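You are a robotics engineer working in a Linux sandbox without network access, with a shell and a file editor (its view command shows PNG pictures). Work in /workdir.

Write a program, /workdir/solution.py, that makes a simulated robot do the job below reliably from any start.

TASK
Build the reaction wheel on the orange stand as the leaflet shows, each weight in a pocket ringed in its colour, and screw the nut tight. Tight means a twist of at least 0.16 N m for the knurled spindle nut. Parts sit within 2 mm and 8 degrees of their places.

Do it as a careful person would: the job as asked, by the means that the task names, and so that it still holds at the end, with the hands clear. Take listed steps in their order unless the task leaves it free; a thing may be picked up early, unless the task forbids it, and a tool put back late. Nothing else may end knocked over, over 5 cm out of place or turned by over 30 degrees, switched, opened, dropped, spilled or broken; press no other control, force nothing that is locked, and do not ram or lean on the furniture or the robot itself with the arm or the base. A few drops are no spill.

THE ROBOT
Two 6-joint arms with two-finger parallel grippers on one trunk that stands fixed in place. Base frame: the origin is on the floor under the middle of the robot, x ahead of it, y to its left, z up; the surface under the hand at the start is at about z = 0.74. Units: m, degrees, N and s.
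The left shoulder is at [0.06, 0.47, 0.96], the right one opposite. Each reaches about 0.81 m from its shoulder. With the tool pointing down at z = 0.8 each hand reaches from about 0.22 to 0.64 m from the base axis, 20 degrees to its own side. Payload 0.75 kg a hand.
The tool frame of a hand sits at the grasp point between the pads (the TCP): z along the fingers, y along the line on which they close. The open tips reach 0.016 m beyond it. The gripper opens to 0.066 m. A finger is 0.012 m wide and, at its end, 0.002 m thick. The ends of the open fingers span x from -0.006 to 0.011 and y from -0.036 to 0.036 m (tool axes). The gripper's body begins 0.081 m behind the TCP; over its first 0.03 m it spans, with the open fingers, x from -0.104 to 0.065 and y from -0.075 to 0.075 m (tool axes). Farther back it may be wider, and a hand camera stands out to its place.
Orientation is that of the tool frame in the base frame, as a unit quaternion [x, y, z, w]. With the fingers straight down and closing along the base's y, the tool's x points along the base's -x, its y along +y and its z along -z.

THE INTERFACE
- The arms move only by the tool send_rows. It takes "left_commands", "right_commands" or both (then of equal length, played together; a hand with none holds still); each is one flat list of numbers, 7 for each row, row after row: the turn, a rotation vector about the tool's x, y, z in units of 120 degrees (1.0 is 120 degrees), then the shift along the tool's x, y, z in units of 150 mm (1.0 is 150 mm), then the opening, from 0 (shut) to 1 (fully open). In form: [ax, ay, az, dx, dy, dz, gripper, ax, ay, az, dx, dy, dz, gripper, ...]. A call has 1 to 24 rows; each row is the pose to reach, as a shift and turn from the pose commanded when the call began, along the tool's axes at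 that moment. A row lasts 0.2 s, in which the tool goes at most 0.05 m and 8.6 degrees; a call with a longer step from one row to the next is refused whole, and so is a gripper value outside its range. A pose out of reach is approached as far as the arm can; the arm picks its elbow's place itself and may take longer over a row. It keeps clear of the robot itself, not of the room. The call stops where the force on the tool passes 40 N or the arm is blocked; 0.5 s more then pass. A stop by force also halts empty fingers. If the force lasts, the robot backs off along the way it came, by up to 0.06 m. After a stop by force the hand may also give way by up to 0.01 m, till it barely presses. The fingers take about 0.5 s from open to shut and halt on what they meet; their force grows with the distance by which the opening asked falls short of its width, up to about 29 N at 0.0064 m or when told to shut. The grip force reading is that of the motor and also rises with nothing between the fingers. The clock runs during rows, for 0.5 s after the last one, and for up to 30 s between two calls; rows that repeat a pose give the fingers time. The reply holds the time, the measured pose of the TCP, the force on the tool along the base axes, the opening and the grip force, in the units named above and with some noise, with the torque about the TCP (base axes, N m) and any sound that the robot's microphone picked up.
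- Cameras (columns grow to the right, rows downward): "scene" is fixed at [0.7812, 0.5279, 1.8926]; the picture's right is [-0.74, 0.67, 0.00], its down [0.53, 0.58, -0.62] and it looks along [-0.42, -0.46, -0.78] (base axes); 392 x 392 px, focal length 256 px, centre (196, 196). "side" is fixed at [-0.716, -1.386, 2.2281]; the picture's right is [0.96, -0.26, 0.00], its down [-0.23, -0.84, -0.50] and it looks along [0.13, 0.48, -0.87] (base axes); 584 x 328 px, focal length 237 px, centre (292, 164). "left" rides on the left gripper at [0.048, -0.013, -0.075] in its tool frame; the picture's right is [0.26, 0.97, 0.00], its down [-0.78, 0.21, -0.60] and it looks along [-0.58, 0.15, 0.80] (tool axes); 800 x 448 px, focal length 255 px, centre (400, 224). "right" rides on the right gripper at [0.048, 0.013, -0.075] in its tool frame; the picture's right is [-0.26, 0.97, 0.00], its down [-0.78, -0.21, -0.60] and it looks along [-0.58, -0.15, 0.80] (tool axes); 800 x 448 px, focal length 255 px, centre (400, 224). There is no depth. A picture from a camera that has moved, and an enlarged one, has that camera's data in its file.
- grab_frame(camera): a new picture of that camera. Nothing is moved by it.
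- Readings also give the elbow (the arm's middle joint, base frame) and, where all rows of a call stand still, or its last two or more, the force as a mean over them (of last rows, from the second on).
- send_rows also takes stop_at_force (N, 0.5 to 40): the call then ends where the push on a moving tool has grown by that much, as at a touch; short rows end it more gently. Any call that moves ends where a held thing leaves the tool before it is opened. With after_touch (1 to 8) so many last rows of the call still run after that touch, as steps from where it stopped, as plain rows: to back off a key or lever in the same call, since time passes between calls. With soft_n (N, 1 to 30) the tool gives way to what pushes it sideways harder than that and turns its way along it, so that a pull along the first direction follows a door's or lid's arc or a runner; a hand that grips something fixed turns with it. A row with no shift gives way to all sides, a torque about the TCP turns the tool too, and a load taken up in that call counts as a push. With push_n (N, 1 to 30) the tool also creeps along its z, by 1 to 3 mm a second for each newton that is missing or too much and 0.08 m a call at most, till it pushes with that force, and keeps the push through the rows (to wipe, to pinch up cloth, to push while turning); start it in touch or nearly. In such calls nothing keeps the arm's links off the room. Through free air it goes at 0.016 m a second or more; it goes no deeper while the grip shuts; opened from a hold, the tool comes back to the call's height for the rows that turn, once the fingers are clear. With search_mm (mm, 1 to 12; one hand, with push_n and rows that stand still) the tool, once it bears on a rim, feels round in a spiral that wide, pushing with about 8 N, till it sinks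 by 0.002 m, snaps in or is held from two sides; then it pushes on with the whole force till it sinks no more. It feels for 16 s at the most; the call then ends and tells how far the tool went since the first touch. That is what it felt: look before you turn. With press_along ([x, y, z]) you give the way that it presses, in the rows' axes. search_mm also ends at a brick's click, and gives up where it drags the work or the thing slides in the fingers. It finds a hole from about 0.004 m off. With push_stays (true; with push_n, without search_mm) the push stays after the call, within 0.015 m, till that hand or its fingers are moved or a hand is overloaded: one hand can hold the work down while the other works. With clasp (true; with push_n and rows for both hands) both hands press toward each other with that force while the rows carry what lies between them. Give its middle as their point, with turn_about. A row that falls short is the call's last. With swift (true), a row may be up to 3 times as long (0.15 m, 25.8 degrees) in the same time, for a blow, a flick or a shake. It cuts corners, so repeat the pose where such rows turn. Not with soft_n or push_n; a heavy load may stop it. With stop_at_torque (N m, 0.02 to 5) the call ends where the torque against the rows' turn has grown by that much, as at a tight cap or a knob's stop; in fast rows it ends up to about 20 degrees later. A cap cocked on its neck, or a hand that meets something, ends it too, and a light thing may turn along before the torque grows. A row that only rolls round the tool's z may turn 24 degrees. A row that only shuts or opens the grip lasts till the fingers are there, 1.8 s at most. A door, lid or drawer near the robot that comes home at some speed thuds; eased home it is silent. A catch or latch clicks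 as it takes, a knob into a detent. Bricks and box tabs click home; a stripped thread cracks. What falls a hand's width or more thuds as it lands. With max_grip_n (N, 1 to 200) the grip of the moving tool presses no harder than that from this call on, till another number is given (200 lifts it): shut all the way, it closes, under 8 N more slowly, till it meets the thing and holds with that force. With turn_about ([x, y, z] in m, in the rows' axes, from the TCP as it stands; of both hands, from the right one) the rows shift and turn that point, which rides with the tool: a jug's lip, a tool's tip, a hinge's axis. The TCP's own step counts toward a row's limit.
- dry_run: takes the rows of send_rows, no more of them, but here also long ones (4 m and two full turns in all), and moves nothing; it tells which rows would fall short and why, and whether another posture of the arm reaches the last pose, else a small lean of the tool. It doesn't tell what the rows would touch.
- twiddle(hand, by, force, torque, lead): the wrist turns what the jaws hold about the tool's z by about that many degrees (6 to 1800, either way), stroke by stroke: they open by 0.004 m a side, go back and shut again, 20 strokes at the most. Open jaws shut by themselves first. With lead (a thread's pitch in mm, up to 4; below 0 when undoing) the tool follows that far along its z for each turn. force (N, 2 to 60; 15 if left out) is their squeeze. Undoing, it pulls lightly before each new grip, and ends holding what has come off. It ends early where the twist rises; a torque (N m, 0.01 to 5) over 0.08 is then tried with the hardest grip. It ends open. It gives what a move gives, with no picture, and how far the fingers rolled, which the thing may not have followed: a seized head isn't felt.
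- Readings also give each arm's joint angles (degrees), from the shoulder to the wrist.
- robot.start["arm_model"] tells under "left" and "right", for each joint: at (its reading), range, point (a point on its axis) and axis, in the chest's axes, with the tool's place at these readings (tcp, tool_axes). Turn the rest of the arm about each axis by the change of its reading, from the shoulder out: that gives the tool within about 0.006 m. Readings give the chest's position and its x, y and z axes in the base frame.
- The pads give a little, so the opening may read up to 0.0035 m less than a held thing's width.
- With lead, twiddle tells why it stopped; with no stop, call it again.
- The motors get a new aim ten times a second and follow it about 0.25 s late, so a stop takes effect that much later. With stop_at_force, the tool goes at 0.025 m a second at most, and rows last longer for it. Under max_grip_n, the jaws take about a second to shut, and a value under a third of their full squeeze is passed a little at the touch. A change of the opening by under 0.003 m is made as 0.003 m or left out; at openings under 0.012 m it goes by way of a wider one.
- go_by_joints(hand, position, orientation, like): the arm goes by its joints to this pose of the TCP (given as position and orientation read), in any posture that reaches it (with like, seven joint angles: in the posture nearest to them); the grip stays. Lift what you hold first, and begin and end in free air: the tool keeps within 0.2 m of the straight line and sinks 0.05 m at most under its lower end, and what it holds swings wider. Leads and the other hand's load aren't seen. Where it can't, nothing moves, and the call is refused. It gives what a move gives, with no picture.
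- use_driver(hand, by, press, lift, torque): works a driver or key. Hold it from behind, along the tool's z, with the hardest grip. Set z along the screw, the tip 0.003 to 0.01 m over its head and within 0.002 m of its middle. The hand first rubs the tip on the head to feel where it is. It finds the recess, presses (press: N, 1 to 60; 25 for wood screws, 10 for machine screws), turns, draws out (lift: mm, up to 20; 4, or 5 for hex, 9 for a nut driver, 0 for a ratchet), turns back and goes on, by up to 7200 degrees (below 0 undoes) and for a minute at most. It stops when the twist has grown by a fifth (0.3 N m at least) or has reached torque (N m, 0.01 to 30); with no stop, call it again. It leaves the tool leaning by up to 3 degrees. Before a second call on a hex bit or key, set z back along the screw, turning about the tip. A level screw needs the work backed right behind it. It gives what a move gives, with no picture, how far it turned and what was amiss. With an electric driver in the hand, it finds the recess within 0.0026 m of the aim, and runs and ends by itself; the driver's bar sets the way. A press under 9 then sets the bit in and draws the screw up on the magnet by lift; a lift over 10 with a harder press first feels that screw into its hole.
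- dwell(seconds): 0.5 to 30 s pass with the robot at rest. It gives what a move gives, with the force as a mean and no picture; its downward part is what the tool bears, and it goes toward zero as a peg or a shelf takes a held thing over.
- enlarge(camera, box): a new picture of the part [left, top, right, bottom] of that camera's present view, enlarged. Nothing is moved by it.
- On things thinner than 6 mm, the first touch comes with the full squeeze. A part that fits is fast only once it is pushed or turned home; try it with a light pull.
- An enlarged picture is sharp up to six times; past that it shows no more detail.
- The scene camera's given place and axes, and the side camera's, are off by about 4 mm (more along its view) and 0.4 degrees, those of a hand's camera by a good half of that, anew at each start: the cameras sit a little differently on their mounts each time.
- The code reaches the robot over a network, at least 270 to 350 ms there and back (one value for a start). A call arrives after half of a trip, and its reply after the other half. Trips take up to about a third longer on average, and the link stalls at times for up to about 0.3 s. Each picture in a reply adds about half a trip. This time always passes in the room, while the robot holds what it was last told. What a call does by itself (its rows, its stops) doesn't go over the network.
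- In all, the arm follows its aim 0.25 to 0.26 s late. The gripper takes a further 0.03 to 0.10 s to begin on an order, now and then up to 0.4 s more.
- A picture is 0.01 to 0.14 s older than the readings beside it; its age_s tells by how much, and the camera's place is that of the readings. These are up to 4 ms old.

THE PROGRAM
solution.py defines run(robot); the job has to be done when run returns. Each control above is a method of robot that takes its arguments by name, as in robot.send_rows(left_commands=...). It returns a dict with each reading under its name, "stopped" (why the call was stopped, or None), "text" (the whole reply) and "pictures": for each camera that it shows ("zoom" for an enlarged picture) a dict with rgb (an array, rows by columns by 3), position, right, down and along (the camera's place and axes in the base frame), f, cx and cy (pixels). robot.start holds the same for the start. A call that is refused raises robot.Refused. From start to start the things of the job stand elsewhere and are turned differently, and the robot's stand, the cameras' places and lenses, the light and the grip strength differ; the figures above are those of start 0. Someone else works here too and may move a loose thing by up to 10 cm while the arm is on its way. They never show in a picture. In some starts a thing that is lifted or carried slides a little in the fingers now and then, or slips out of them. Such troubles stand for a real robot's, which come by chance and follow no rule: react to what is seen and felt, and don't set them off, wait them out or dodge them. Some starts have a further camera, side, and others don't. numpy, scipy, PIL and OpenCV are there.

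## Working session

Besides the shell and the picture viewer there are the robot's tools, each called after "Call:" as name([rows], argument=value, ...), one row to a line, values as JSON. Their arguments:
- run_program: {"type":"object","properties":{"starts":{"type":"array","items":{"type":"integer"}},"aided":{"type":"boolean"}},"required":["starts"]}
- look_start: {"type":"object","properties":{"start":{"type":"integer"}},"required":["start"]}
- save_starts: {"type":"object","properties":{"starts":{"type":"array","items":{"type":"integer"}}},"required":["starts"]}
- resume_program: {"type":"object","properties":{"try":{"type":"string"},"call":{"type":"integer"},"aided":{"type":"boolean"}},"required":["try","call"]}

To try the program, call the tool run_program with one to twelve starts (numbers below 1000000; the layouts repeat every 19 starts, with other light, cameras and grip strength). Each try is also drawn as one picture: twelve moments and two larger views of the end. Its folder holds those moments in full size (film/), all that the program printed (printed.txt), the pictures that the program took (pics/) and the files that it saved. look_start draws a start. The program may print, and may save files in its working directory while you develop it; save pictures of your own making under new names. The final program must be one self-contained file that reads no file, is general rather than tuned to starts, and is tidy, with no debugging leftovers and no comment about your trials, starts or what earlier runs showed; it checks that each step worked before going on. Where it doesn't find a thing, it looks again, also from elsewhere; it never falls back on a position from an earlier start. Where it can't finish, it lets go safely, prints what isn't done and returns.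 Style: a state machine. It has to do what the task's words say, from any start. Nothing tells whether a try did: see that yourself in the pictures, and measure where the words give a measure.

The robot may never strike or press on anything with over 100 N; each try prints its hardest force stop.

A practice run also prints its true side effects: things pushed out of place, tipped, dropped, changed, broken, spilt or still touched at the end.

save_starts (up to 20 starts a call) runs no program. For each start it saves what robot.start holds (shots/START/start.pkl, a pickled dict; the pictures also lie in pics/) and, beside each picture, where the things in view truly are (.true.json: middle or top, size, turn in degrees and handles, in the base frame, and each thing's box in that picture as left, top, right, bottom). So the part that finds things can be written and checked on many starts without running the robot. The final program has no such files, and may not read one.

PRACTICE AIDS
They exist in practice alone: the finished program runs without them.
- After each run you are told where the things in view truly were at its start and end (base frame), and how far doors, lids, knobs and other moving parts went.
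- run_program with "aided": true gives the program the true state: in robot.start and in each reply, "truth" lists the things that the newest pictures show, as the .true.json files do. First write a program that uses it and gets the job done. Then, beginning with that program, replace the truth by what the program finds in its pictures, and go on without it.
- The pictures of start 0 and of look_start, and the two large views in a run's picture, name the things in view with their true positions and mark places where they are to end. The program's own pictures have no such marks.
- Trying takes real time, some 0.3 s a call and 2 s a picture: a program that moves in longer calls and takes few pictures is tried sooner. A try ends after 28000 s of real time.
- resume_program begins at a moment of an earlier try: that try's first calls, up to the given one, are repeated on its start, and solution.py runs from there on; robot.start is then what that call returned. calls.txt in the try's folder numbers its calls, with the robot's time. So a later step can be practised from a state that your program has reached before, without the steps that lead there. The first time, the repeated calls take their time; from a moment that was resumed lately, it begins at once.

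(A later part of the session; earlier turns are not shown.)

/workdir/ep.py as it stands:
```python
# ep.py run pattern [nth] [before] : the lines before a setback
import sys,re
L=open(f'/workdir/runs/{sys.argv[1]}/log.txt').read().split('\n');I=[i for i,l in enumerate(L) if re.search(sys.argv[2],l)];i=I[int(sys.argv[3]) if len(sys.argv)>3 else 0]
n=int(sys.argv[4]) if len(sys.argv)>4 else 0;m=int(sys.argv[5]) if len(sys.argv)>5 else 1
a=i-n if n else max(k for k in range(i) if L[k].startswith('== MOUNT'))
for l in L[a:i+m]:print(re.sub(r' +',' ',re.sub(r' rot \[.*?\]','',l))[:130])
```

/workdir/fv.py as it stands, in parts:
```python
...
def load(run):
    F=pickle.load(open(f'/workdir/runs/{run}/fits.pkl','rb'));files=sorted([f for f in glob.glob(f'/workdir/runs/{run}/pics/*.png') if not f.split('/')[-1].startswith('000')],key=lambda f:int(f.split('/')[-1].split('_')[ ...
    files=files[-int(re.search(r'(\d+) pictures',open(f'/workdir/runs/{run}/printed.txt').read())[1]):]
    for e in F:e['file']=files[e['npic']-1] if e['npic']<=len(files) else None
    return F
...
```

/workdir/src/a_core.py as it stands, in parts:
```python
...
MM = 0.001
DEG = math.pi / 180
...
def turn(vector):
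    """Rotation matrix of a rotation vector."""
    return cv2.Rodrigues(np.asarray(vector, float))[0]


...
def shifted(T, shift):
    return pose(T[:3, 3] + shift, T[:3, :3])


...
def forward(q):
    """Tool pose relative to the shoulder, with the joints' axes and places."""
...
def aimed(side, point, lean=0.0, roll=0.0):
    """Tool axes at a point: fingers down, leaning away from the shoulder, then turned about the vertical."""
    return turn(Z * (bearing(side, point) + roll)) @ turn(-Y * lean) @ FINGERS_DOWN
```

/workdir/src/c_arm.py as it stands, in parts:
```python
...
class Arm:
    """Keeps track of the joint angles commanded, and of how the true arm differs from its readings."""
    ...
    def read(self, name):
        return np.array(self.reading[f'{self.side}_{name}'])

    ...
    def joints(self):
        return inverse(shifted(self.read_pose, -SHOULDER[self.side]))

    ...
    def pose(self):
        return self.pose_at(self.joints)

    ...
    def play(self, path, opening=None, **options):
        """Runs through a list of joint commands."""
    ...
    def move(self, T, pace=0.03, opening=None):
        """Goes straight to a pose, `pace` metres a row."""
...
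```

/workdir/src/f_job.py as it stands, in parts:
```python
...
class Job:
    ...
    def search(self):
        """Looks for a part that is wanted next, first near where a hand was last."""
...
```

```bash
cd /workdir && for f in x1 x2 x5 x6 x7; do echo "#### $f"; cat src/$f.py | cut -c1-170; done; ls runs/025_start2 runs/026_start2; cat runs/025_start2/printed.txt | head; python3 - <<'E'
import pickle
L=pickle.load(open('/workdir/runs/025_start2/log.pkl','rb'));print(len(L),L[0])
E
```

```text
#### x1
def run(robot):
    L=XArm(robot,'left',CAL[0,'left']);R=XArm(robot,'right',CAL[0,'right'])
    O={}
    for o in CAL[0,'objs']:O.setdefault(o[0],[]).append(o[1:])
    S=np.array([*O['stand'][0][:2],TABLE])
    R.rows(pose([0.3,-0.35,0.95],FINGERS_DOWN))
    def tool(p,z,lean=0,roll=0,Rm=None):
        Rm=aimed('left',p,lean,roll) if Rm is None else Rm
        return pose(np.array([p[0],p[1],TABLE+z])-Rm@[0.003,0,0.016],Rm)
    def pick(tag,p,z,width,box,Rm=None):
        g=min(1,(width+0.016)/0.066)
        L.go(tool(p,0.13,Rm=Rm),g=g);L.go(tool(p,z+0.025,Rm=Rm),hold=1);L.settle(tool(p,z+0.025,Rm=Rm));L.snap(tag+' over')
        T=tool(p,z,Rm=Rm);L.rows(shifted(L.cmd,[0,0,-0.023]),stp=0.008,hold=1);L.settle(T);L.say(tag+' down',T);L.snap(tag+' at')
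        L.rows(L.cmd,g=0,hold=4);L.say(tag+' shut',T);L.snap(tag+' shut')
        L.go(tool(p,0.06,Rm=Rm),stp=0.015);L.go(tool(p,0.14,Rm=Rm),hold=1);L.say(tag+' up');L.snap(tag+' up');L.snap(tag+' upz',box)
    def put(tag,z,zseat,width,Rm=None,box=None):
        L.go(tool(S,0.135,Rm=Rm));T=tool(S,z+0.101,Rm=Rm);L.go(T,stp=0.01,hold=1);L.settle(T);L.say(tag+' hover',T);L.snap(tag+' hover');L.snap(tag+' hoverz',box)
        zz=0.101
        while zz>zseat-0.003:
            d=min(0.006,zz-zseat+0.0031);zz-=d
            L.rows(shifted(L.cmd,[0,0,-d]),stp=0.003,hold=1);L.say(tag+' in %.0f'%(zz/MM),tool(S,z+zz,Rm=Rm))
        L.snap(tag+' seated')
        L.rows(L.cmd,g=(width+0.012)/0.066,hold=3);L.say(tag+' open')
        L.go(tool(S,0.14,Rm=Rm),stp=0.015,hold=1);L.snap(tag+' after');print(truth(robot,tag))
    pick('spacer',O['spacer ring'][0],0.003,0.026,[300,90,500,202])
    put('spacer',0.003,0.042,0.026,box=[300,90,500,202])
    w=O['pocketed reaction wheel'][0]
    Rm=aimed('left',w,0,0)
    pick('wheel',w,0.014,0.026,[200,50,600,274],Rm)
    put('wheel',0.014,0.052,0.026,turn(Z*wrap(-math.pi/2-w[2],math.pi))@Rm,box=[200,50,600,274])
    print(robot.dry_run(left_commands=[0,0,0,0,0,0,1]))
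    pickle.dump(LOG,open('log.pkl','wb'))
#### x2
def run(robot):
    L=XArm(robot,'left',np.zeros(18));R=XArm(robot,'right',np.zeros(18))
    R.rows(pose([0.3,-0.35,0.95],FINGERS_DOWN))
    S=np.array([0.46,0.14,0.88]);T=pose(S,aimed('left',S,10*DEG))
    L.rows(shifted(T,[0,0,0.05]));L.rows(T,hold=1)
    q0=inverse(shifted(T,-SHOULDER['left']));out=[]
    def at(dq,hold=0):
        L.rows(shifted(forward(q0+dq)[0],SHOULDER['left']),hold=hold)
        out.append(np.r_[dq,inverse(shifted(L.read(),-SHOULDER['left']))-q0,np.radians(np.delete(L.last['left_joint angles'],2)),L.last['left_ft_force']])
    amp=np.array([0.5,1.6,1.0,1.0,1.0,1.0])*DEG
    s=np.r_[np.linspace(0,1,15),np.linspace(1,-1,41),np.linspace(-1,1,41)]
    for v in s:at(amp*v)
    for v in np.r_[np.linspace(1,-1,9),np.linspace(-1,1,9),np.linspace(1,-1,9)]:at(amp*v*1.5)
    for k in range(4):at(-amp*1.5,hold=5)
    np.save('st.npy',np.array(out))
#### x5
def run(robot):
    L=Arm(robot,'left',CAL[0,'left']);R=Arm(robot,'right',CAL[0,'right']);L.opening=0
    L.command=L.joints+np.array([0,-1.6,-0.2,0,-0.3,0])*DEG
    S=np.array([0.49203,0.10995]);Rm=aimed('left',S);foot=np.array([3.34,0,19.23])*MM
    L.move(tool(P(S,0.135),Rm,foot));L.move(tool(P(S,0.115),Rm,foot),0.005);L.lag=L.command-L.joints
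    for bias,sweep in (((0,0),0),((0.7,0),0),((0,-1),0),((-1,1),0),((1,-1),0),((-2,2),0),((1,-1),1),((1.5,1.5),1),((-2,-1.5),1),((0,0),0)):
        tg=S+np.array(bias)*MM;print('TRIAL',bias,sweep)
        L.move(tool(P(tg,0.125),Rm,foot));L.move(tool(P(tg,0.105),Rm,foot),0.005);say(L,'hover',Rm,foot,S)
        L.lag=L.command-L.joints;level=apply(L.pose,foot)[2];n=0
        for k in range(18):
            z=apply(L.pose,foot)[2]
            if z-TABLE<0.090:break
            level=max(level-0.002,z-0.005);n+=level<z-0.0045
            servo(L,Rm,foot,tg,level,gain=0.6*(k>0),sweep=sweep*(n>2)*0.001*(n-1));say(L,' %d'%k,Rm,foot,S)
        if z-TABLE<0.090:tg=apply(L.pose,foot)[:2]
        if k and bias==(0,0) and sweep==0 and getattr(L,'did',0):break
        L.did=1
        L.move(tool(P(tg,0.125),Rm,foot),0.006)
    for k in range(8):
        z=apply(L.pose,foot)[2];level=max(level-0.003,z-0.005);servo(L,Rm,foot,tg,level,gain=0.2);say(L,' dn',Rm,foot,S)
    L.snap('end',[280,110,520,244])
    L.play([L.command]*3,0.55);L.move(tool(P(S,0.13),Rm,foot),0.01);print(L.snap('after'))
    pickle.dump(LOG,open('log.pkl','wb'))
#### x6
def force(A):return A.reading[A.side+'_ft_force'][2]
def lower(A,Rm,foot,tg,z,S):
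    level=apply(A.pose,foot)[2];fs=[]
    for k in range(15):
        here=apply(A.pose,foot)
        if here[2]<z+0.001:break
        level=max(level-0.0025,here[2]-0.006);servo(A,Rm,foot,tg,level,gain=0.5);say(A,' low',Rm,foot,S);fs.append(force(A))
        if fs[-1]>4:break
    return level,np.median(fs)
def run(robot):
    L=Arm(robot,'left',CAL[0,'left'])
    L.command=L.joints+np.array([0,-1.6,-0.2,0,-0.3,0])*DEG
    S=np.array([0.49203,0.10995]);N=np.array([0.51292,0.22908]);Rm=aimed('left',N);foot=np.array([0,0,18.])*MM
    L.move(tool(P(N,0.13),Rm,foot),opening=0.65);L.move(tool(P(N,0.012),Rm,foot),0.01)
    L.lag[1]=(L.command-L.joints)[1];lower(L,Rm,foot,N,TABLE+0.001,N);L.play([L.command]*3,0)
    foot=apply(inv(L.pose),P(N,0));foot[1]=0;print(foot/MM)
    L.move(tool(P(N,0.13),Rm,foot),0.015);L.snap('up',[280,110,520,244])
    Rm=aimed('left',S);L.move(tool(P(S,0.125),Rm,foot));L.move(tool(P(S,0.108),Rm,foot),0.005);L.lag[1]=(L.command-L.joints)[1]
    level,f0=lower(L,Rm,foot,S,TABLE+0.096,S);L.snap('ready');L.snap('readyz',[280,110,520,244])
    for k in range(8):
        level+=np.clip((force(L)-f0-4)*0.0006,-0.002,0.002)
        servo(L,Rm,foot,S,level,gain=0,sweep=0.001*max(0,k-1)*0.6);say(L,' seek',Rm,foot,S)
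    L.snap('onz',[280,110,520,244]);print([t for t in L.snap('on') if 'nut' in t['name']])
    for k in range(3):
        L.reading=robot.twiddle(hand='left',by=720 if k<2 else 1800,force=15,torque=0.25,lead=1.25);print(L.reading['text'].split('\n')[:3],[l for l in L.reading['text'].
        print([t for t in L.snap('tw') if 'nut' in t['name']]);L.snap('twz',[280,110,520,244])
    pickle.dump(LOG,open('log.pkl','wb'))
#### x7
def run(robot):
    L=Arm(robot,'left',CAL[0,'left']);L.opening=0
    L.command=L.joints+np.array([0,0.3,0.0,0,-0.3,0])*DEG
    S=np.array([0.49203,0.10995]);Rm=aimed('left',S);foot=np.array([0,0,18.])*MM
    roll=np.eye(6)[5]
    def show(tag):
        print(tag,'roll %.1f'%(L.joints[5]/DEG),'lag',(L.command-L.joints)/DEG,'foot',(apply(L.pose,foot)-P(S,0))/MM,L.reading['left_wrist_torque'],L.reading['left_ft_for
    def spin(a,n,**k):L.play([L.command+roll*a*DEG*i/n for i in range(1,n+1)],**k)
    def nut():print([(t['yaw'],t['foot_top_z']) for t in L.snap('n') if 'nut' in t['name']])
    show('start');spin(90,6);show('first');nut()
    for k in range(7):
        L.play([L.command]*2,0.6);show(' open');spin(-180,9);show(' back')
        L.play([L.command]*6,0,max_grip_n=10);show(' shut')
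        if k<5:spin(180,10);show('stroke')
        else:
            for i in range(18):
                spin(10,1);show('  s')
                if abs(L.reading['left_wrist_torque'][2])>0.12:break
            else:continue
            nut()
            for i in range(14):spin(2,1);show('  t')
            nut()
            L.play([L.command]*6,0,max_grip_n=20);show(' harder')
            for i in range(14):
                spin(2,1);show('  t')
                if abs(L.reading['left_wrist_torque'][2])>0.5:break
            nut();L.play([L.command]*2,0.6);show(' open');nut();break
        nut()
runs/025_start2:
calls.txt
film
film.png
log.pkl
pics
printed.txt
solution.py

runs/026_start2:
calls.txt
film
film.png
log.pkl
pics
printed.txt
solution.py
230 (0, array([-0.64424488,  0.49891684,  1.32338156, -0.00174533,  1.0592402 ,
        0.00174533]), array([-0.64566341,  0.48909699,  1.31444101,  0.00184961,  1.06982327,
       -0.00602152]), array([-1.4, -1.1,  2.2]))
```

```bash
cd /workdir && ls runs/*/st.npy; python3 - <<'E'
import numpy as np,glob
np.set_printoptions(precision=2,suppress=True,linewidth=170)
f=sorted(glob.glob('/workdir/runs/*/st.npy'))[0];A=np.load(f)
for r in A[10:100:2]:print(np.degrees(r[:6]),np.degrees(r[6:12]),r[-3:])
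E
```

```text
runs/009_start0/st.npy
runs/009_start3/st.npy
[0.36 1.14 0.71 0.71 0.71 0.71] [0.32 0.74 0.46 0.48 0.94 0.8 ] [ 1.6 -0.8  1.6]
[0.43 1.37 0.86 0.86 0.86 0.86] [0.28 1.05 0.46 0.9  1.   0.67] [-0.7  0.3 -0.1]
[0.5 1.6 1.  1.  1.  1. ] [0.37 1.36 0.62 0.86 1.25 0.88] [ 0.5 -0.1  1.3]
[0.47 1.52 0.95 0.95 0.95 0.95] [0.37 1.44 0.54 0.95 1.39 0.73] [-0.7  0.5  0.1]
[0.42 1.36 0.85 0.85 0.85 0.85] [0.39 1.48 0.41 0.86 1.35 0.9 ] [-0.4  0.6  1.5]
[0.38 1.2  0.75 0.75 0.75 0.75] [0.39 1.5  0.36 0.87 1.36 0.79] [-2.   1.6 -0.2]
[0.32 1.04 0.65 0.65 0.65 0.65] [0.38 1.51 0.23 0.93 1.38 0.5 ] [-0.2  1.2  0.5]
[0.28 0.88 0.55 0.55 0.55 0.55] [0.35 1.49 0.34 0.94 0.93 0.46] [-0.5  0.  -0.5]
[0.22 0.72 0.45 0.45 0.45 0.45] [0.27 1.48 0.3  0.96 0.98 0.37] [-0.2  0.2 -0.5]
[0.17 0.56 0.35 0.35 0.35 0.35] [ 0.23  1.42 -0.02  0.8   0.7   0.45] [ 2.9 -0.8  0. ]
[0.12 0.4  0.25 0.25 0.25 0.25] [ 0.14  1.42 -0.09  0.42  0.77  0.17] [-0.8  0.2 -1.6]
[0.07 0.24 0.15 0.15 0.15 0.15] [ 0.14  1.36 -0.09  0.43  0.46  0.16] [ 2.1 -2.1 -0.4]
[0.02 0.08 0.05 0.05 0.05 0.05] [ 0.13  1.31 -0.08  0.31  0.48  0.2 ] [ 0.4 -1.1 -0.7]
[-0.03 -0.08 -0.05 -0.05 -0.05 -0.05] [ 0.04  1.1  -0.07  0.34  0.05 -0.36] [ 0.9 -0.4 -1.3]
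[-0.08 -0.24 -0.15 -0.15 -0.15 -0.15] [ 0.    1.07 -0.18  0.26  0.05 -0.26] [ 1.9 -1.7 -1.5]
[-0.12 -0.4  -0.25 -0.25 -0.25 -0.25] [-0.13  0.95 -0.19  0.33  0.06 -0.39] [ 0.8 -0.4 -1.4]
[-0.18 -0.56 -0.35 -0.35 -0.35 -0.35] [-0.19  0.91 -0.3  -0.14  0.06 -0.49] [ 0.6 -0.9 -2.1]
[-0.23 -0.72 -0.45 -0.45 -0.45 -0.45] [-0.12  0.77 -0.63 -0.4   0.09 -0.3 ] [ 1.1  0.1 -0.7]
[-0.28 -0.88 -0.55 -0.55 -0.55 -0.55] [-0.17  0.54 -0.74 -0.37 -0.29 -0.32] [ 3.  -2.2 -0.5]
[-0.33 -1.04 -0.65 -0.65 -0.65 -0.65] [-0.28  0.41 -0.72 -0.3  -0.3  -0.47] [ 1.5  0.3 -1.5]
[-0.38 -1.2  -0.75 -0.75 -0.75 -0.75] [-0.45  0.22 -0.82 -0.26 -0.52 -1.24] [ 1.3 -1.1 -1.7]
[-0.43 -1.36 -0.85 -0.85 -0.85 -0.85] [-0.46 -0.04 -1.14 -0.41 -0.61 -1.03] [ 3.8 -2.7 -0.8]
[-0.48 -1.52 -0.95 -0.95 -0.95 -0.95] [-0.49 -0.12 -1.13 -0.94 -0.58 -0.98] [-0.2 -0.3 -1.5]
[-0.5 -1.6 -1.  -1.  -1.  -1. ] [-0.49 -0.18 -1.2  -0.94 -0.46 -0.98] [-0.2 -0.4 -2.4]
[-0.45 -1.44 -0.9  -0.9  -0.9  -0.9 ] [-0.49 -0.23 -1.19 -0.89 -0.52 -1.  ] [ 2.9 -1.5 -0.7]
[-0.4  -1.28 -0.8  -0.8  -0.8  -0.8 ] [-0.51 -0.26 -1.11 -0.6  -0.62 -1.11] [ 1.9 -0.9 -1. ]
[-0.35 -1.12 -0.7  -0.7  -0.7  -0.7 ] [-0.51 -0.36 -0.99 -0.51 -0.47 -1.19] [ 1.2 -0.8 -1.1]
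[-0.3  -0.96 -0.6  -0.6  -0.6  -0.6 ] [-0.49 -0.39 -0.98 -0.53 -0.46 -1.01] [ 1.1 -1.3 -0.2]
[-0.25 -0.8  -0.5  -0.5  -0.5  -0.5 ] [-0.4  -0.34 -0.85 -0.53 -0.01 -0.96] [0.3 0.5 0. ]
[-0.2  -0.64 -0.4  -0.4  -0.4  -0.4 ] [-0.3  -0.42 -0.62 -0.29 -0.19 -0.71] [-0.7  0.8  0.8]
[-0.15 -0.48 -0.3  -0.3  -0.3  -0.3 ] [-0.2  -0.27 -0.71 -0.16  0.05 -0.56] [-0.5 -1.1  0.6]
[-0.1  -0.32 -0.2  -0.2  -0.2  -0.2 ] [-0.17 -0.31 -0.61 -0.22  0.09 -0.5 ] [-1.9  0.6 -0.5]
[-0.05 -0.16 -0.1  -0.1  -0.1  -0.1 ] [-0.18 -0.19 -0.7   0.12  0.19 -0.3 ] [-1.8  0.6 -0.3]
[0. 0. 0. 0. 0. 0.] [-0.14 -0.16 -0.49  0.02  0.15 -0.22] [ 0.4 -0.6  0.4]
[0.05 0.16 0.1  0.1  0.1  0.1 ] [-0.02 -0.08 -0.19 -0.05  0.25 -0.1 ] [ 0.  -0.5  0.7]
[0.1  0.32 0.2  0.2  0.2  0.2 ] [-0.02 -0.02  0.15  0.45  0.01 -0.33] [-0.3  0.1  0.9]
[0.15 0.48 0.3  0.3  0.3  0.3 ] [-0.06  0.12  0.19  0.45  0.2  -0.36] [-1.2  0.9  0.3]
[0.2  0.64 0.4  0.4  0.4  0.4 ] [0.14 0.51 0.09 0.36 0.88 0.56] [-0.8  1.7 -0.9]
[0.25 0.8  0.5  0.5  0.5  0.5 ] [0.15 0.52 0.12 0.36 0.84 0.56] [-1.   0.4  0.9]
[0.3  0.96 0.6  0.6  0.6  0.6 ] [0.16 0.63 0.15 0.74 0.82 0.41] [-0.9  0.6  1.2]
[0.35 1.12 0.7  0.7  0.7  0.7 ] [0.24 0.86 0.3  0.84 0.83 0.44] [-0.4 -0.6  0.6]
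[0.4  1.28 0.8  0.8  0.8  0.8 ] [0.34 1.06 0.32 0.81 0.97 0.66] [-0.5  0.5  1. ]
[0.45 1.44 0.9  0.9  0.9  0.9 ] [0.37 1.35 0.49 0.75 1.35 0.72] [-2.7  1.5 -0.7]
[0.5 1.6 1.  1.  1.  1. ] [0.43 1.49 0.34 1.11 1.47 0.83] [-3.1  1.3 -0.4]
[0.56 1.8  1.12 1.12 1.12 1.12] [0.53 2.16 1.04 1.62 1.6  0.69] [-2.   1.8 -1.1]
```

```bash
cd /workdir && cat > st.py <<'E'
# st.py run... : landing statistics
import sys,re,math
for run in sys.argv[1:]:
    T=open(f'/workdir/runs/{run}/log.txt').read().split('== MOUNT')[1:]
    for t in T:
        t,rest=t.split('\n==',1) if '\n==' in t else (t,'')
        k=re.search(r'held (\w+ ?\w*) q',t)
        if not k:continue
        rows=[(float(a),float(b),float(z),float(l),float(sw)) for a,b,z,l,sw in re.findall(r' d +(\S+) +(\S+) z +(\S+) .*?load +(\S+) .*? sw (\S+)',t)]
        if not rows:continue
        mouth=66.7 if 'weight' in k[1] else 95
        i=next((i for i,r in enumerate(rows) if r[2]<mouth+0.3),None)
        if i is None:continue
        b=-0.64;rt=lambda r:'(%4.1f %4.1f z%5.1f)'%(r[0]*math.cos(b)+r[1]*math.sin(b),-r[0]*math.sin(b)+r[1]*math.cos(b),r[2]-mouth)
        ins=next((r for r in rows if r[2]<mouth-4),None)
        print(run[-2:],k[1][:8].ljust(8),rt(rows[i-1]),rt(rows[i]),'in' if ins else '--',rt(ins) if ins else '','sweeps',sum(r[4]>0 for r in rows),'FAIL' if 'SETBACK' in t else '')
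E
python3 st.py 024_start{1,2,3,4,5,6} | grep -E 'brass|steel|red'
```

```text
t1 red weig ( 0.4 -0.3 z  1.7) ( 0.4  0.6 z -0.1) in (-1.3  0.2 z -5.2) sweeps 1 
t1 steel we ( 0.2  0.4 z  1.6) ( 0.5 -0.0 z -0.1) in (-1.0  0.1 z -4.8) sweeps 1 
t1 steel we ( 1.4 -0.2 z  1.8) ( 1.7 -0.6 z -0.2) in ( 0.6 -1.2 z -4.5) sweeps 6 
t1 brass we (-1.0  0.3 z  1.7) (-1.2  0.3 z  0.0) in ( 0.5  0.5 z -4.7) sweeps 0 
t1 steel we (-2.5  0.6 z  0.5) (-2.3  0.4 z  0.2) --  sweeps 14 FAIL
t1 steel we ( 2.0 -0.7 z  4.6) ( 0.8 -0.8 z -0.1) in ( 2.2 -0.1 z -5.4) sweeps 0 
t2 brass we ( 2.2  1.3 z  2.3) ( 1.2  1.2 z  0.2) --  sweeps 9 FAIL
t2 brass we (-0.2  0.3 z  0.3) (-0.1  0.3 z -0.8) in ( 0.4  0.1 z -6.0) sweeps 0 
t2 red weig (-0.1 -0.1 z  0.5) (-0.6 -0.1 z -2.9) in (-0.1 -0.1 z -4.6) sweeps 0 
t2 brass we (-0.6 -0.4 z  0.8) (-1.0 -0.3 z -0.9) in (-1.9 -0.0 z -4.4) sweeps 0 
t2 steel we (-0.3  0.2 z  2.2) (-0.3  0.2 z -0.7) in (-0.7  0.4 z -6.6) sweeps 0 
t2 steel we ( 0.5  0.2 z  3.5) (-0.7  0.3 z  0.0) in (-1.1  0.2 z -7.7) sweeps 0 
t2 steel we ( 1.9  0.0 z  1.0) ( 2.1 -0.1 z -0.6) --  sweeps 8 FAIL
t2 steel we ( 1.3 -0.1 z  3.4) (-0.8  0.2 z -2.5) in (-0.9  0.1 z -4.6) sweeps 0 
t2 red weig ( 1.3  0.6 z  1.1) (-1.5  0.9 z -3.8) in ( 0.5 -0.0 z -4.5) sweeps 0 
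t2 steel we ( 0.3 -0.1 z  1.7) (-0.7 -0.2 z -2.2) in (-1.3 -0.1 z -5.8) sweeps 0 
t3 steel we ( 0.6  0.6 z  1.6) ( 0.0  0.5 z  0.2) in (-1.9 -0.2 z -5.2) sweeps 1 
t3 steel we ( 1.5 -0.5 z  0.9) ( 1.8 -0.8 z -0.3) --  sweeps 7 FAIL
t3 steel we (-0.4 -0.4 z  0.5) (-0.4 -0.8 z -0.1) in (-3.0 -0.1 z -7.3) sweeps 0 
t3 brass we ( 0.0 -0.0 z  0.3) ( 0.4 -0.2 z  0.0) in (-1.0 -0.5 z -5.0) sweeps 2 
t3 red weig (-0.5  0.8 z  1.0) (-1.4  0.6 z -0.2) in (-1.7  0.1 z -5.8) sweeps 0 
t3 red weig ( 1.9 -0.4 z  0.4) ( 1.7 -0.4 z -0.7) --  sweeps 7 FAIL
t3 red weig (-0.4 -0.0 z  1.7) ( 0.0  0.1 z -0.2) in (-1.1  0.3 z -4.1) sweeps 4 
t3 steel we (-0.1 -0.4 z  0.7) ( 0.8 -0.4 z -0.2) in (-0.1 -0.2 z -5.5) sweeps 0 
t3 steel we ( 0.8 -0.3 z  0.3) ( 0.4 -0.2 z -2.8) in ( 0.6 -0.1 z -5.6) sweeps 0 
t3 brass we (-0.2 -0.9 z  0.4) (-0.4 -0.1 z -0.2) in (-1.0  1.2 z -8.4) sweeps 1 
t4 brass we ( 0.0  0.3 z  1.4) ( 0.9  0.3 z  0.1) in ( 0.1  0.2 z -6.2) sweeps 0 
t4 brass we ( 0.7 -0.1 z  2.7) (-1.3  0.2 z -1.0) in (-0.9 -0.0 z -6.7) sweeps 0 
t4 steel we ( 0.1  0.3 z  2.8) (-1.1  0.3 z -1.0) in (-1.0  0.1 z -4.8) sweeps 0 
t5 brass we ( 0.1  0.2 z  0.4) ( 1.2  0.1 z  0.1) in (-0.8  0.8 z -7.8) sweeps 1 
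t5 steel we ( 1.5  0.1 z  0.9) ( 2.1  0.3 z -0.4) --  sweeps 8 FAIL
t5 steel we (-0.4 -0.8 z  0.7) (-1.5 -0.7 z -1.8) in (-0.1  0.1 z -6.0) sweeps 0 
t5 red weig (-0.7 -1.4 z  1.7) (-0.6 -1.2 z  0.0) in (-0.8 -1.1 z -4.6) sweeps 0 
t5 red weig (-0.5 -0.2 z  0.7) (-1.1  0.3 z -1.9) in (-0.5  0.3 z -4.9) sweeps 0 
t5 steel we (-0.4 -0.7 z  3.3) (-1.0 -0.6 z -0.1) in (-1.6 -0.4 z -4.1) sweeps 0 
t5 brass we ( 0.8 -0.5 z  0.8) (-0.5 -0.2 z -2.1) in (-0.3  0.1 z -5.4) sweeps 0 
t5 steel we (-0.3 -0.3 z  2.4) (-0.4 -0.3 z -0.6) in (-0.4 -0.3 z -4.4) sweeps 0 
t5 steel we ( 0.5 -0.1 z  0.5) ( 0.7 -0.1 z -0.7) in ( 0.0 -0.2 z -6.1) sweeps 0 
t6 steel we (-0.3  0.3 z  0.8) (-0.8 -1.4 z -2.2) in (-0.8 -1.1 z -6.9) sweeps 0 
t6 steel we (-0.2 -0.6 z  1.1) ( 0.2 -0.9 z -0.5) in (-1.4 -0.3 z -6.1) sweeps 0 
t6 brass we ( 0.2  0.5 z  0.3) (-0.5  0.5 z -2.4) in (-0.6  0.4 z -5.9) sweeps 0 
t6 steel we (-0.0  0.4 z  3.5) (-0.8  0.4 z  0.1) in ( 0.4 -0.2 z -4.8) sweeps 0 
t6 red weig ( 1.0  0.1 z  2.1) (-0.0 -0.1 z -0.3) in (-0.3  0.0 z -4.6) sweeps 0 
t6 brass we ( 0.6 -0.7 z  1.6) ( 0.9 -0.9 z -0.3) in (-0.8 -0.5 z -8.8) sweeps 1 
t6 red weig ( 1.1 -0.3 z  1.4) (-0.6 -0.6 z -1.1) in ( 0.9 -0.2 z -5.8) sweeps 0 
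t6 steel we ( 0.3 -0.0 z  1.8) (-0.3  0.1 z  0.2) in ( 1.4 -0.1 z -4.8) sweeps 0 
```

```bash
cd /workdir && cat > src/x10.py <<'E'

import pickle
def run(robot):
    a=Arm(robot,'left');log=[]
    p=np.array([0.49,0.147,0.86]);T=pose(p,aimed('left',p,15*DEG))
    a.move(shifted(T,0.08*Z));a.move(T,0.006)
    base=a.command.copy();E=np.eye(6)*DEG
    def rec(tag):log.append((tag,a.command.copy(),a.joints.copy(),a.read('ft_force'),a.reading['time']))
    for k in range(25):a.play([base]);rec(0)
    for k in range(15):a.reading=robot.dwell(seconds=0.5);rec(1)
    for k in range(15):a.play([base]*6);rec(2)
    for k in range(30):a.play([base+E[5]*0.3*(k%2)]);rec(3)
    for j,st in ((4,0.1),(3,0.1),(2,0.08),(0,0.03)):
        for v in np.r_[0:10,10:-10:-1,-10:1]:a.play([base+E[j]*v*st]);rec(10+j)
    pickle.dump(log,open('log.pkl','wb'))
E
cat src/a_core.py src/b_vision.py src/c_arm.py src/x10.py | grep -v '#dev' > solution.py
```

```text
(no output)
```

Call:
run_program(starts=[2,3], aided=true)

```text
start 2: the program ran to its end; ended at 287 s after 251 calls; force stops 0; side effects: none; picture: runs/027_start2/film.png
truly, at the start (base frame, m): spacer ring middle [0.385, 0.199, 0.745], turned -86.0 degrees; pocketed reaction wheel middle [0.565, 0.341, 0.751], turned -38.0 degrees; brass rim weight middle [0.399, 0.042, 0.75], turned -60.0 degrees; steel rim weight middle [0.54, 0.008, 0.75], turned -87.0 degrees; aluminium rim weight middle [0.338, -0.079, 0.75], turned -116.0 degrees; steel rim weight middle [0.503, -0.071, 0.75], turned -117.0 degrees; brass rim weight middle [0.371, -0.099, 0.75], turned -103.0 degrees; steel rim weight middle [0.388, -0.134, 0.75], turned -122.0 degrees; aluminium rim weight middle [0.576, -0.003, 0.75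], turned -116.0 degrees; clamp disc middle [0.587, -0.112, 0.746], turned -101.0 degrees; knurled spindle nut middle [0.6, 0.153, 0.747], turned -94.0 degrees
truly, at the end (base frame, m): spacer ring middle [0.385, 0.199, 0.745], turned -86.0 degrees; pocketed reaction wheel middle [0.565, 0.341, 0.751], turned -38.0 degrees; brass rim weight middle [0.399, 0.042, 0.75], turned -60.0 degrees; steel rim weight middle [0.54, 0.008, 0.75], turned -87.0 degrees; aluminium rim weight middle [0.338, -0.079, 0.75], turned -116.0 degrees; steel rim weight middle [0.503, -0.071, 0.75], turned -117.0 degrees; brass rim weight middle [0.371, -0.099, 0.75], turned -103.0 degrees; steel rim weight middle [0.388, -0.134, 0.75], turned -122.0 degrees; aluminium rim weight middle [0.576, -0.003, 0.75], turned -116.0 degrees; clamp disc middle [0.587, -0.112, 0.746], turned -101.0 degrees; knurled spindle nut middle [0.6, 0.153, 0.747], turned -94.0 degrees; leaflet middle [0.781, 0.172, 0.873], turned -97.0 degrees

start 3: the program ran to its end; ended at 291 s after 251 calls; force stops 0; side effects: none; picture: runs/027_start3/film.png
truly, at the start (base frame, m): spacer ring middle [0.4, 0.159, 0.745], turned -94.0 degrees; pocketed reaction wheel middle [0.557, 0.341, 0.751], turned -68.0 degrees; brass rim weight middle [0.602, -0.006, 0.75], turned -104.0 degrees; steel rim weight middle [0.343, 0.092, 0.75], turned -115.0 degrees; aluminium rim weight middle [0.378, -0.114, 0.75], turned -53.0 degrees; brass rim weight middle [0.319, -0.05, 0.75], turned -66.0 degrees; steel rim weight middle [0.415, -0.125, 0.75], turned -105.0 degrees; aluminium rim weight middle [0.452, -0.032, 0.75], turned -62.0 degrees; steel rim weight middle [0.376, 0.018, 0.75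], turned -110.0 degrees; clamp disc middle [0.621, -0.092, 0.746], turned -84.0 degrees; knurled spindle nut middle [0.607, 0.19, 0.747], turned -87.0 degrees
truly, at the end (base frame, m): spacer ring middle [0.4, 0.159, 0.745], turned -94.0 degrees; pocketed reaction wheel middle [0.557, 0.341, 0.751], turned -68.0 degrees; brass rim weight middle [0.602, -0.006, 0.75], turned -104.0 degrees; steel rim weight middle [0.343, 0.092, 0.75], turned -115.0 degrees; aluminium rim weight middle [0.378, -0.114, 0.75], turned -53.0 degrees; brass rim weight middle [0.319, -0.05, 0.75], turned -66.0 degrees; steel rim weight middle [0.415, -0.125, 0.75], turned -105.0 degrees; aluminium rim weight middle [0.452, -0.032, 0.75], turned -62.0 degrees; steel rim weight middle [0.376, 0.018, 0.75], turned -110.0 degrees; clamp disc middle [0.621, -0.092, 0.746], turned -84.0 degrees; knurled spindle nut middle [0.607, 0.19, 0.747], turned -87.0 degrees; leaflet middle [0.759, 0.187, 0.873], turned -92.0 degrees
```

```bash
cd /workdir && python3 - <<'E'
exec(open('/workdir/src/a_core.py').read())
import pickle
np.set_printoptions(precision=2,suppress=True,linewidth=200)
for run in ('027_start2','027_start3'):
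    L=pickle.load(open(f'/workdir/runs/{run}/log.pkl','rb'));b=L[0][1];p0=forward(b)[0][:3,3];R=turn(-Z*b[0])
    for tag in (0,1,2,3):
        E=[e for e in L if e[0]==tag];d=np.array([e[2]-e[1] for e in E])/DEG;P=np.array([R@(forward(e[2])[0][:3,3]-p0) for e in E])/MM
        print(run,tag,'mean',d.mean(0),'sd',d.std(0),'step sd',np.diff(d,axis=0).std(0),'tip sd',P.std(0),np.diff(P,axis=0).std(0))
        if run.endswith('2') and tag<2:print(P.T.round(1))
    for j in (4,3,2,0):
        E=[e for e in L if e[0]==10+j]
        if run.endswith('2'):print(j,'cmd',np.array([e[1][j]-b[j] for e in E])[::2]/DEG,'\n  act',np.array([e[2][j]-b[j] for e in E])[::2]/DEG)
E
```

```text
027_start2 0 mean [ 0.   -0.23 -0.66  0.26  0.86 -0.41] sd [0.03 0.07 0.11 0.08 0.11 0.05] step sd [0.02 0.02 0.04 0.05 0.06 0.04] tip sd [0.44 0.26 1.2 ] [0.1  0.06 0.08]
[[2.2 2.1 2.  1.9 1.5 1.4 1.3 1.3 1.2 1.2 1.2 1.2 1.1 1.  0.9 0.8 0.8 0.8 0.8 0.9 0.8 0.8 0.8 0.8 0.8]
 [0.1 0.2 0.3 0.3 0.4 0.5 0.5 0.6 0.6 0.7 0.7 0.7 0.7 0.8 0.8 0.9 0.9 1.  1.  0.8 0.9 0.9 0.9 1.  1. ]
 [7.5 7.2 6.9 6.7 6.5 6.3 6.1 5.8 5.6 5.4 5.2 5.1 4.9 4.8 4.5 4.4 4.3 4.1 4.  4.  3.9 3.8 3.7 3.6 3.5]]
027_start2 1 mean [ 0.03 -0.07 -0.54  0.36  0.78 -0.44] sd [0.01 0.05 0.03 0.02 0.05 0.02] step sd [0.01 0.02 0.04 0.03 0.06 0.02] tip sd [0.08 0.08 0.36] [0.05 0.04 0.06]
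[[0.5 0.4 0.4 0.4 0.4 0.4 0.4 0.5 0.5 0.6 0.6 0.6 0.5 0.5 0.5]
 [1.  1.1 1.1 1.1 1.2 1.2 1.2 1.2 1.2 1.2 1.2 1.2 1.3 1.3 1.3]
 [3.6 3.5 3.4 3.3 3.3 3.2 3.1 2.9 2.9 2.8 2.7 2.7 2.6 2.5 2.5]]
027_start2 2 mean [ 0.07  0.08 -0.59  0.31  0.78 -0.37] sd [0.01 0.03 0.04 0.02 0.04 0.02] step sd [0.01 0.02 0.03 0.01 0.05 0.01] tip sd [0.06 0.07 0.22] [0.03 0.05 0.09]
027_start2 3 mean [ 0.09  0.04 -0.25  0.03  0.4  -0.21] sd [0.03 0.03 0.15 0.21 0.12 0.18] step sd [0.02 0.02 0.06 0.1  0.07 0.3 ] tip sd [0.44 0.47 0.57] [0.2  0.2  0.16]
4 cmd [ 0.   0.2  0.4  0.6  0.8  1.   0.8  0.6  0.4  0.2  0.  -0.2 -0.4 -0.6 -0.8 -1.  -0.8 -0.6 -0.4 -0.2  0. ] 
  act [ 0.32  0.38  0.41  0.75  0.94  0.91  1.05  0.92  1.05  0.93  0.54  0.54  0.51 -0.17 -0.23 -0.25 -0.35 -0.37 -0.04 -0.04 -0.05]
3 cmd [ 0.   0.2  0.4  0.6  0.8  1.   0.8  0.6  0.4  0.2  0.  -0.2 -0.4 -0.6 -0.8 -1.  -0.8 -0.6 -0.4 -0.2  0. ] 
  act [ 0.14  0.13  0.25  0.38  0.91  0.91  0.91  0.91  0.45  0.45  0.01  0.01 -0.21 -0.2  -0.36 -0.6  -0.6  -0.59 -0.43 -0.63  0.16]
2 cmd [ 0.    0.16  0.32  0.48  0.64  0.8   0.64  0.48  0.32  0.16  0.   -0.16 -0.32 -0.48 -0.64 -0.8  -0.64 -0.48 -0.32 -0.16  0.  ] 
  act [-0.24 -0.24 -0.3   0.21  0.32  0.32  0.45  0.33  0.15  0.04  0.05 -0.31 -0.36 -0.4  -0.55 -0.93 -1.02 -0.9  -0.79 -0.47 -0.43]
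0 cmd [ 0.    0.06  0.12  0.18  0.24  0.3   0.24  0.18  0.12  0.06  0.   -0.06 -0.12 -0.18 -0.24 -0.3  -0.24 -0.18 -0.12 -0.06  0.  ] 
  act [ 0.09  0.1   0.13  0.14  0.15  0.14  0.12  0.14  0.15  0.18  0.19  0.14  0.12  0.09  0.02 -0.07 -0.07 -0.09 -0.09 -0.1  -0.08]
027_start3 0 mean [-0.06 -0.42 -0.2   0.38  0.58 -0.34] sd [0.02 0.08 0.1  0.09 0.07 0.06] step sd [0.03 0.02 0.03 0.09 0.05 0.09] tip sd [0.48 0.12 1.22] [0.05 0.12 0.16]
027_start3 1 mean [-0.03 -0.23 -0.07  0.36  0.47 -0.27] sd [0.02 0.06 0.03 0.02 0.05 0.03] step sd [0.01 0.02 0.03 0.01 0.04 0.02] tip sd [0.07 0.12 0.44] [0.06 0.09 0.05]
027_start3 2 mean [-0.01 -0.09 -0.12  0.3   0.5  -0.22] sd [0.01 0.01 0.02 0.   0.03 0.01] step sd [0.   0.01 0.01 0.   0.01 0.  ] tip sd [0.04 0.05 0.19] [0.02 0.03 0.06]
027_start3 3 mean [ 0.04 -0.07 -0.02  0.12  0.35  0.03] sd [0.03 0.02 0.05 0.07 0.05 0.17] step sd [0.02 0.02 0.03 0.04 0.03 0.29] tip sd [0.13 0.12 0.12] [0.07 0.1  0.05]
```

```bash
cd /workdir && python3 ep.py 024_start1 'not on the stand' 0 | tail -32; echo; python3 ep.py 024_start1 'not on the stand' 1 | tail -18
```

```text
== MOUNT call 338 t501
 #40 held steel weight q 0.94 seen 0.72 foot [ 9. -0.2 28.2] change [ 0. -0. -0.] [ 0.2 -0.2 -0.1] gap 0.0126 23.9
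 342 d 0.6 -1.1 z 79.0 ( 21.0) lvl 82.3 load -0.7 sink 0.0 g 0.5 sw 0.0 F [ 0.6 -0.3 0.1]
 343 d 0.5 -1.1 z 78.9 ( 20.9) lvl 82.3 load -0.8 sink 0.0 g 0.5 sw 0.0 F [1.1 0.2 0. ]
 344 d -0.6 0.1 z 77.1 ( 19.1) lvl 82.3 load -1.0 sink 0.0 g 0.5 sw 0.0 F [ 1.7 -2. -0.2]
 345 d -0.1 0.5 z 77.1 ( 5.1) lvl 78.8 load -1.1 sink 3.5 g 0.4 sw 0.0 F [ 0.7 -0.6 -0.3]
 346 d 0.1 0.4 z 76.7 ( 4.7) lvl 75.3 load -0.5 sink 3.5 g 0.4 sw 0.0 F [-0.9 0.2 -0.2]
 347 d -0.2 0.5 z 75.8 ( 3.8) lvl 72.1 load 1.6 sink 3.3 g 0.4 sw 0.0 F [ 0.3 -0.2 1.4]
 348 d 0.2 0.4 z 73.0 ( 1.0) lvl 69.4 load 0.5 sink 2.6 g 0.4 sw 0.0 F [ 0.2 -0.1 0.8]
 349 d -0.3 0.5 z 72.0 ( -0.0) lvl 68.4 load 0.0 sink 1.0 g 0.4 sw 0.0 F [ 0.8 -0.6 0.8]
 350 d -0.6 1.0 z 69.5 ( 11.4) lvl 68.4 load 0.0 sink 0.0 g 0.5 sw 0.0 F [0. 0.9 0.8]
 351 d 0.4 -0.2 z 69.5 ( 11.5) lvl 68.4 load 0.3 sink 0.0 g 0.5 sw 0.0 F [ 0.7 -0.2 1.1]
 352 d 1.0 -1.0 z 68.5 ( 10.5) lvl 65.8 load 0.2 sink 2.6 g 0.0 sw 0.0 F [ 0.6 -0.2 1. ]
 353 d 1.0 -1.5 z 66.5 ( 8.5) lvl 63.2 load 3.0 sink 2.7 g 0.0 sw 0.0 F [ 1.8 -1. 3.8]
 354 d 0.7 -1.4 z 66.1 ( 8.1) lvl 62.5 load 1.4 sink 0.7 g 0.0 sw 0.0 F [0.9 0.5 2.2]
 355 d 0.7 -1.3 z 65.7 ( 7.7) lvl 60.7 load 1.9 sink 1.8 g 0.0 sw 0.0 F [-0.6 1.1 2.7]
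 356 d 0.1 -0.4 z 64.5 ( 6.5) lvl 59.2 load 2.6 sink 1.5 g 0.0 sw 0.0 F [-0.7 2.3 3.4]
 357 d 0.4 -0.6 z 64.4 ( 6.4) lvl 58.2 load 4.5 sink 1.0 g 0.0 sw 0.0 F [-1.5 1.4 5.3]
 358 d 0.5 -0.7 z 64.4 ( 6.4) lvl 58.6 load 5.3 sink -0.3 g 0.0 sw 0.0 F [-1.5 1.1 6.1]
 359 d -0.2 -0.5 z 63.9 ( 5.9) lvl 59.5 load 3.5 sink -0.9 g 0.0 sw 1.0 F [-2.5 2.1 4.3]
 360 d 0.1 -0.8 z 63.6 ( 5.6) lvl 59.1 load 3.5 sink 0.3 g 0.0 sw 1.5 F [-2.1 2. 4.3]
 361 d 0.8 -1.3 z 63.8 ( 5.8) lvl 58.8 load 4.1 sink 0.3 g 0.0 sw 2.0 F [-3.1 2.1 4.9]
 362 d -0.3 -1.1 z 63.6 ( 5.6) lvl 58.8 load 3.6 sink -0.1 g 0.0 sw 2.5 F [-1.7 1.5 4.4]
 363 d -0.2 -1.0 z 63.1 ( 5.1) lvl 58.6 load 2.9 sink 0.3 g 0.0 sw 3.0 F [-1.7 1.9 3.7]
 364 d -0.2 -1.3 z 62.2 ( 4.2) lvl 57.8 load 5.8 sink 0.8 g 0.0 sw 3.0 F [-2.6 2.8 6.6]
== CHECK call 366 t557
 #41 wheel wheel q 0.89 seen 0.90 off [-0.5 -0. 0.1] [ 0. -0.1 2.7]
 #42 check steel weight q 0.38 seen 1.00 off [1. 0.3 2.6] [ 2.3 -1.2 -0. ]
SETBACK 368 the steel weight is not on the stand

 518 d -0.5 1.5 z 69.5 ( 11.4) lvl 73.2 load -1.6 sink 0.0 g 0.5 sw 0.0 F [-2.1 1.9 0.1]
 519 d -0.9 -0.0 z 71.1 ( 13.1) lvl 73.2 load -0.9 sink 0.0 g 0.5 sw 0.0 F [-2.6 2. 0.8]
 520 d -0.9 -0.3 z 71.1 ( 13.1) lvl 73.2 load -1.9 sink 0.0 g 0.5 sw 0.0 F [-1.2 2.1 -0.2]
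 521 d -0.0 1.4 z 70.7 ( 12.7) lvl 73.2 load -2.1 sink 0.0 g 0.5 sw 0.0 F [-1.9 2.9 -0.4]
 522 d 0.8 0.1 z 71.9 ( 13.9) lvl 73.2 load -0.9 sink 0.0 g 0.5 sw 0.0 F [-2. 3.5 0.8]
 523 d 0.9 -0.2 z 72.0 ( 14.0) lvl 73.2 load -1.7 sink 0.0 g 0.5 sw 0.0 F [-0.1 1. 0. ]
 524 d 1.3 -0.6 z 72.3 ( 14.3) lvl 73.2 load -0.5 sink 0.0 g 0.5 sw 0.0 F [-0.4 -0.1 1.2]
 525 d 0.1 -0.6 z 71.4 ( 13.3) lvl 73.2 load -1.1 sink 0.0 g 0.5 sw 0.0 F [-0.6 -0.2 0.6]
 526 d 0.1 -0.7 z 71.4 ( 13.3) lvl 73.2 load -1.0 sink 0.0 g 0.5 sw 0.0 F [-0.8 0.4 0.7]
 527 d 1.2 -1.8 z 71.3 ( 13.2) lvl 70.2 load -1.4 sink 3.0 g 0.0 sw 0.0 F [-0.3 0.8 0.3]
 528 d 0.2 -1.1 z 66.6 ( 8.5) lvl 67.2 load -1.7 sink 3.0 g 0.0 sw 0.0 F [ 0. -0.6 0. ]
 529 d -0.7 -0.4 z 63.3 ( 5.3) lvl 64.2 load -1.4 sink 3.0 g 0.0 sw 0.0 F [-1.4 1.4 0.3]
 530 d 1.7 -1.9 z 63.0 ( -0.4) lvl 61.2 load -0.4 sink 3.0 g 0.2 sw 0.0 F [ 0.7 -0.1 1.3]
 531 d 1.7 -1.4 z 61.3 ( -2.1) lvl 58.2 load 3.1 sink 3.0 g 0.2 sw 0.0 F [-1.2 2.2 4.8]
== CHECK call 533 t840
 #54 wheel wheel q 0.85 seen 0.81 off [-0.3 0.7 0.1] [-0. -0.1 -4.1]
 #55 check steel weight q 0.33 seen 1.00 off [0.4 0.4 3.3] [ 1. -2.8 -0. ]
SETBACK 535 the steel weight is not on the stand
```

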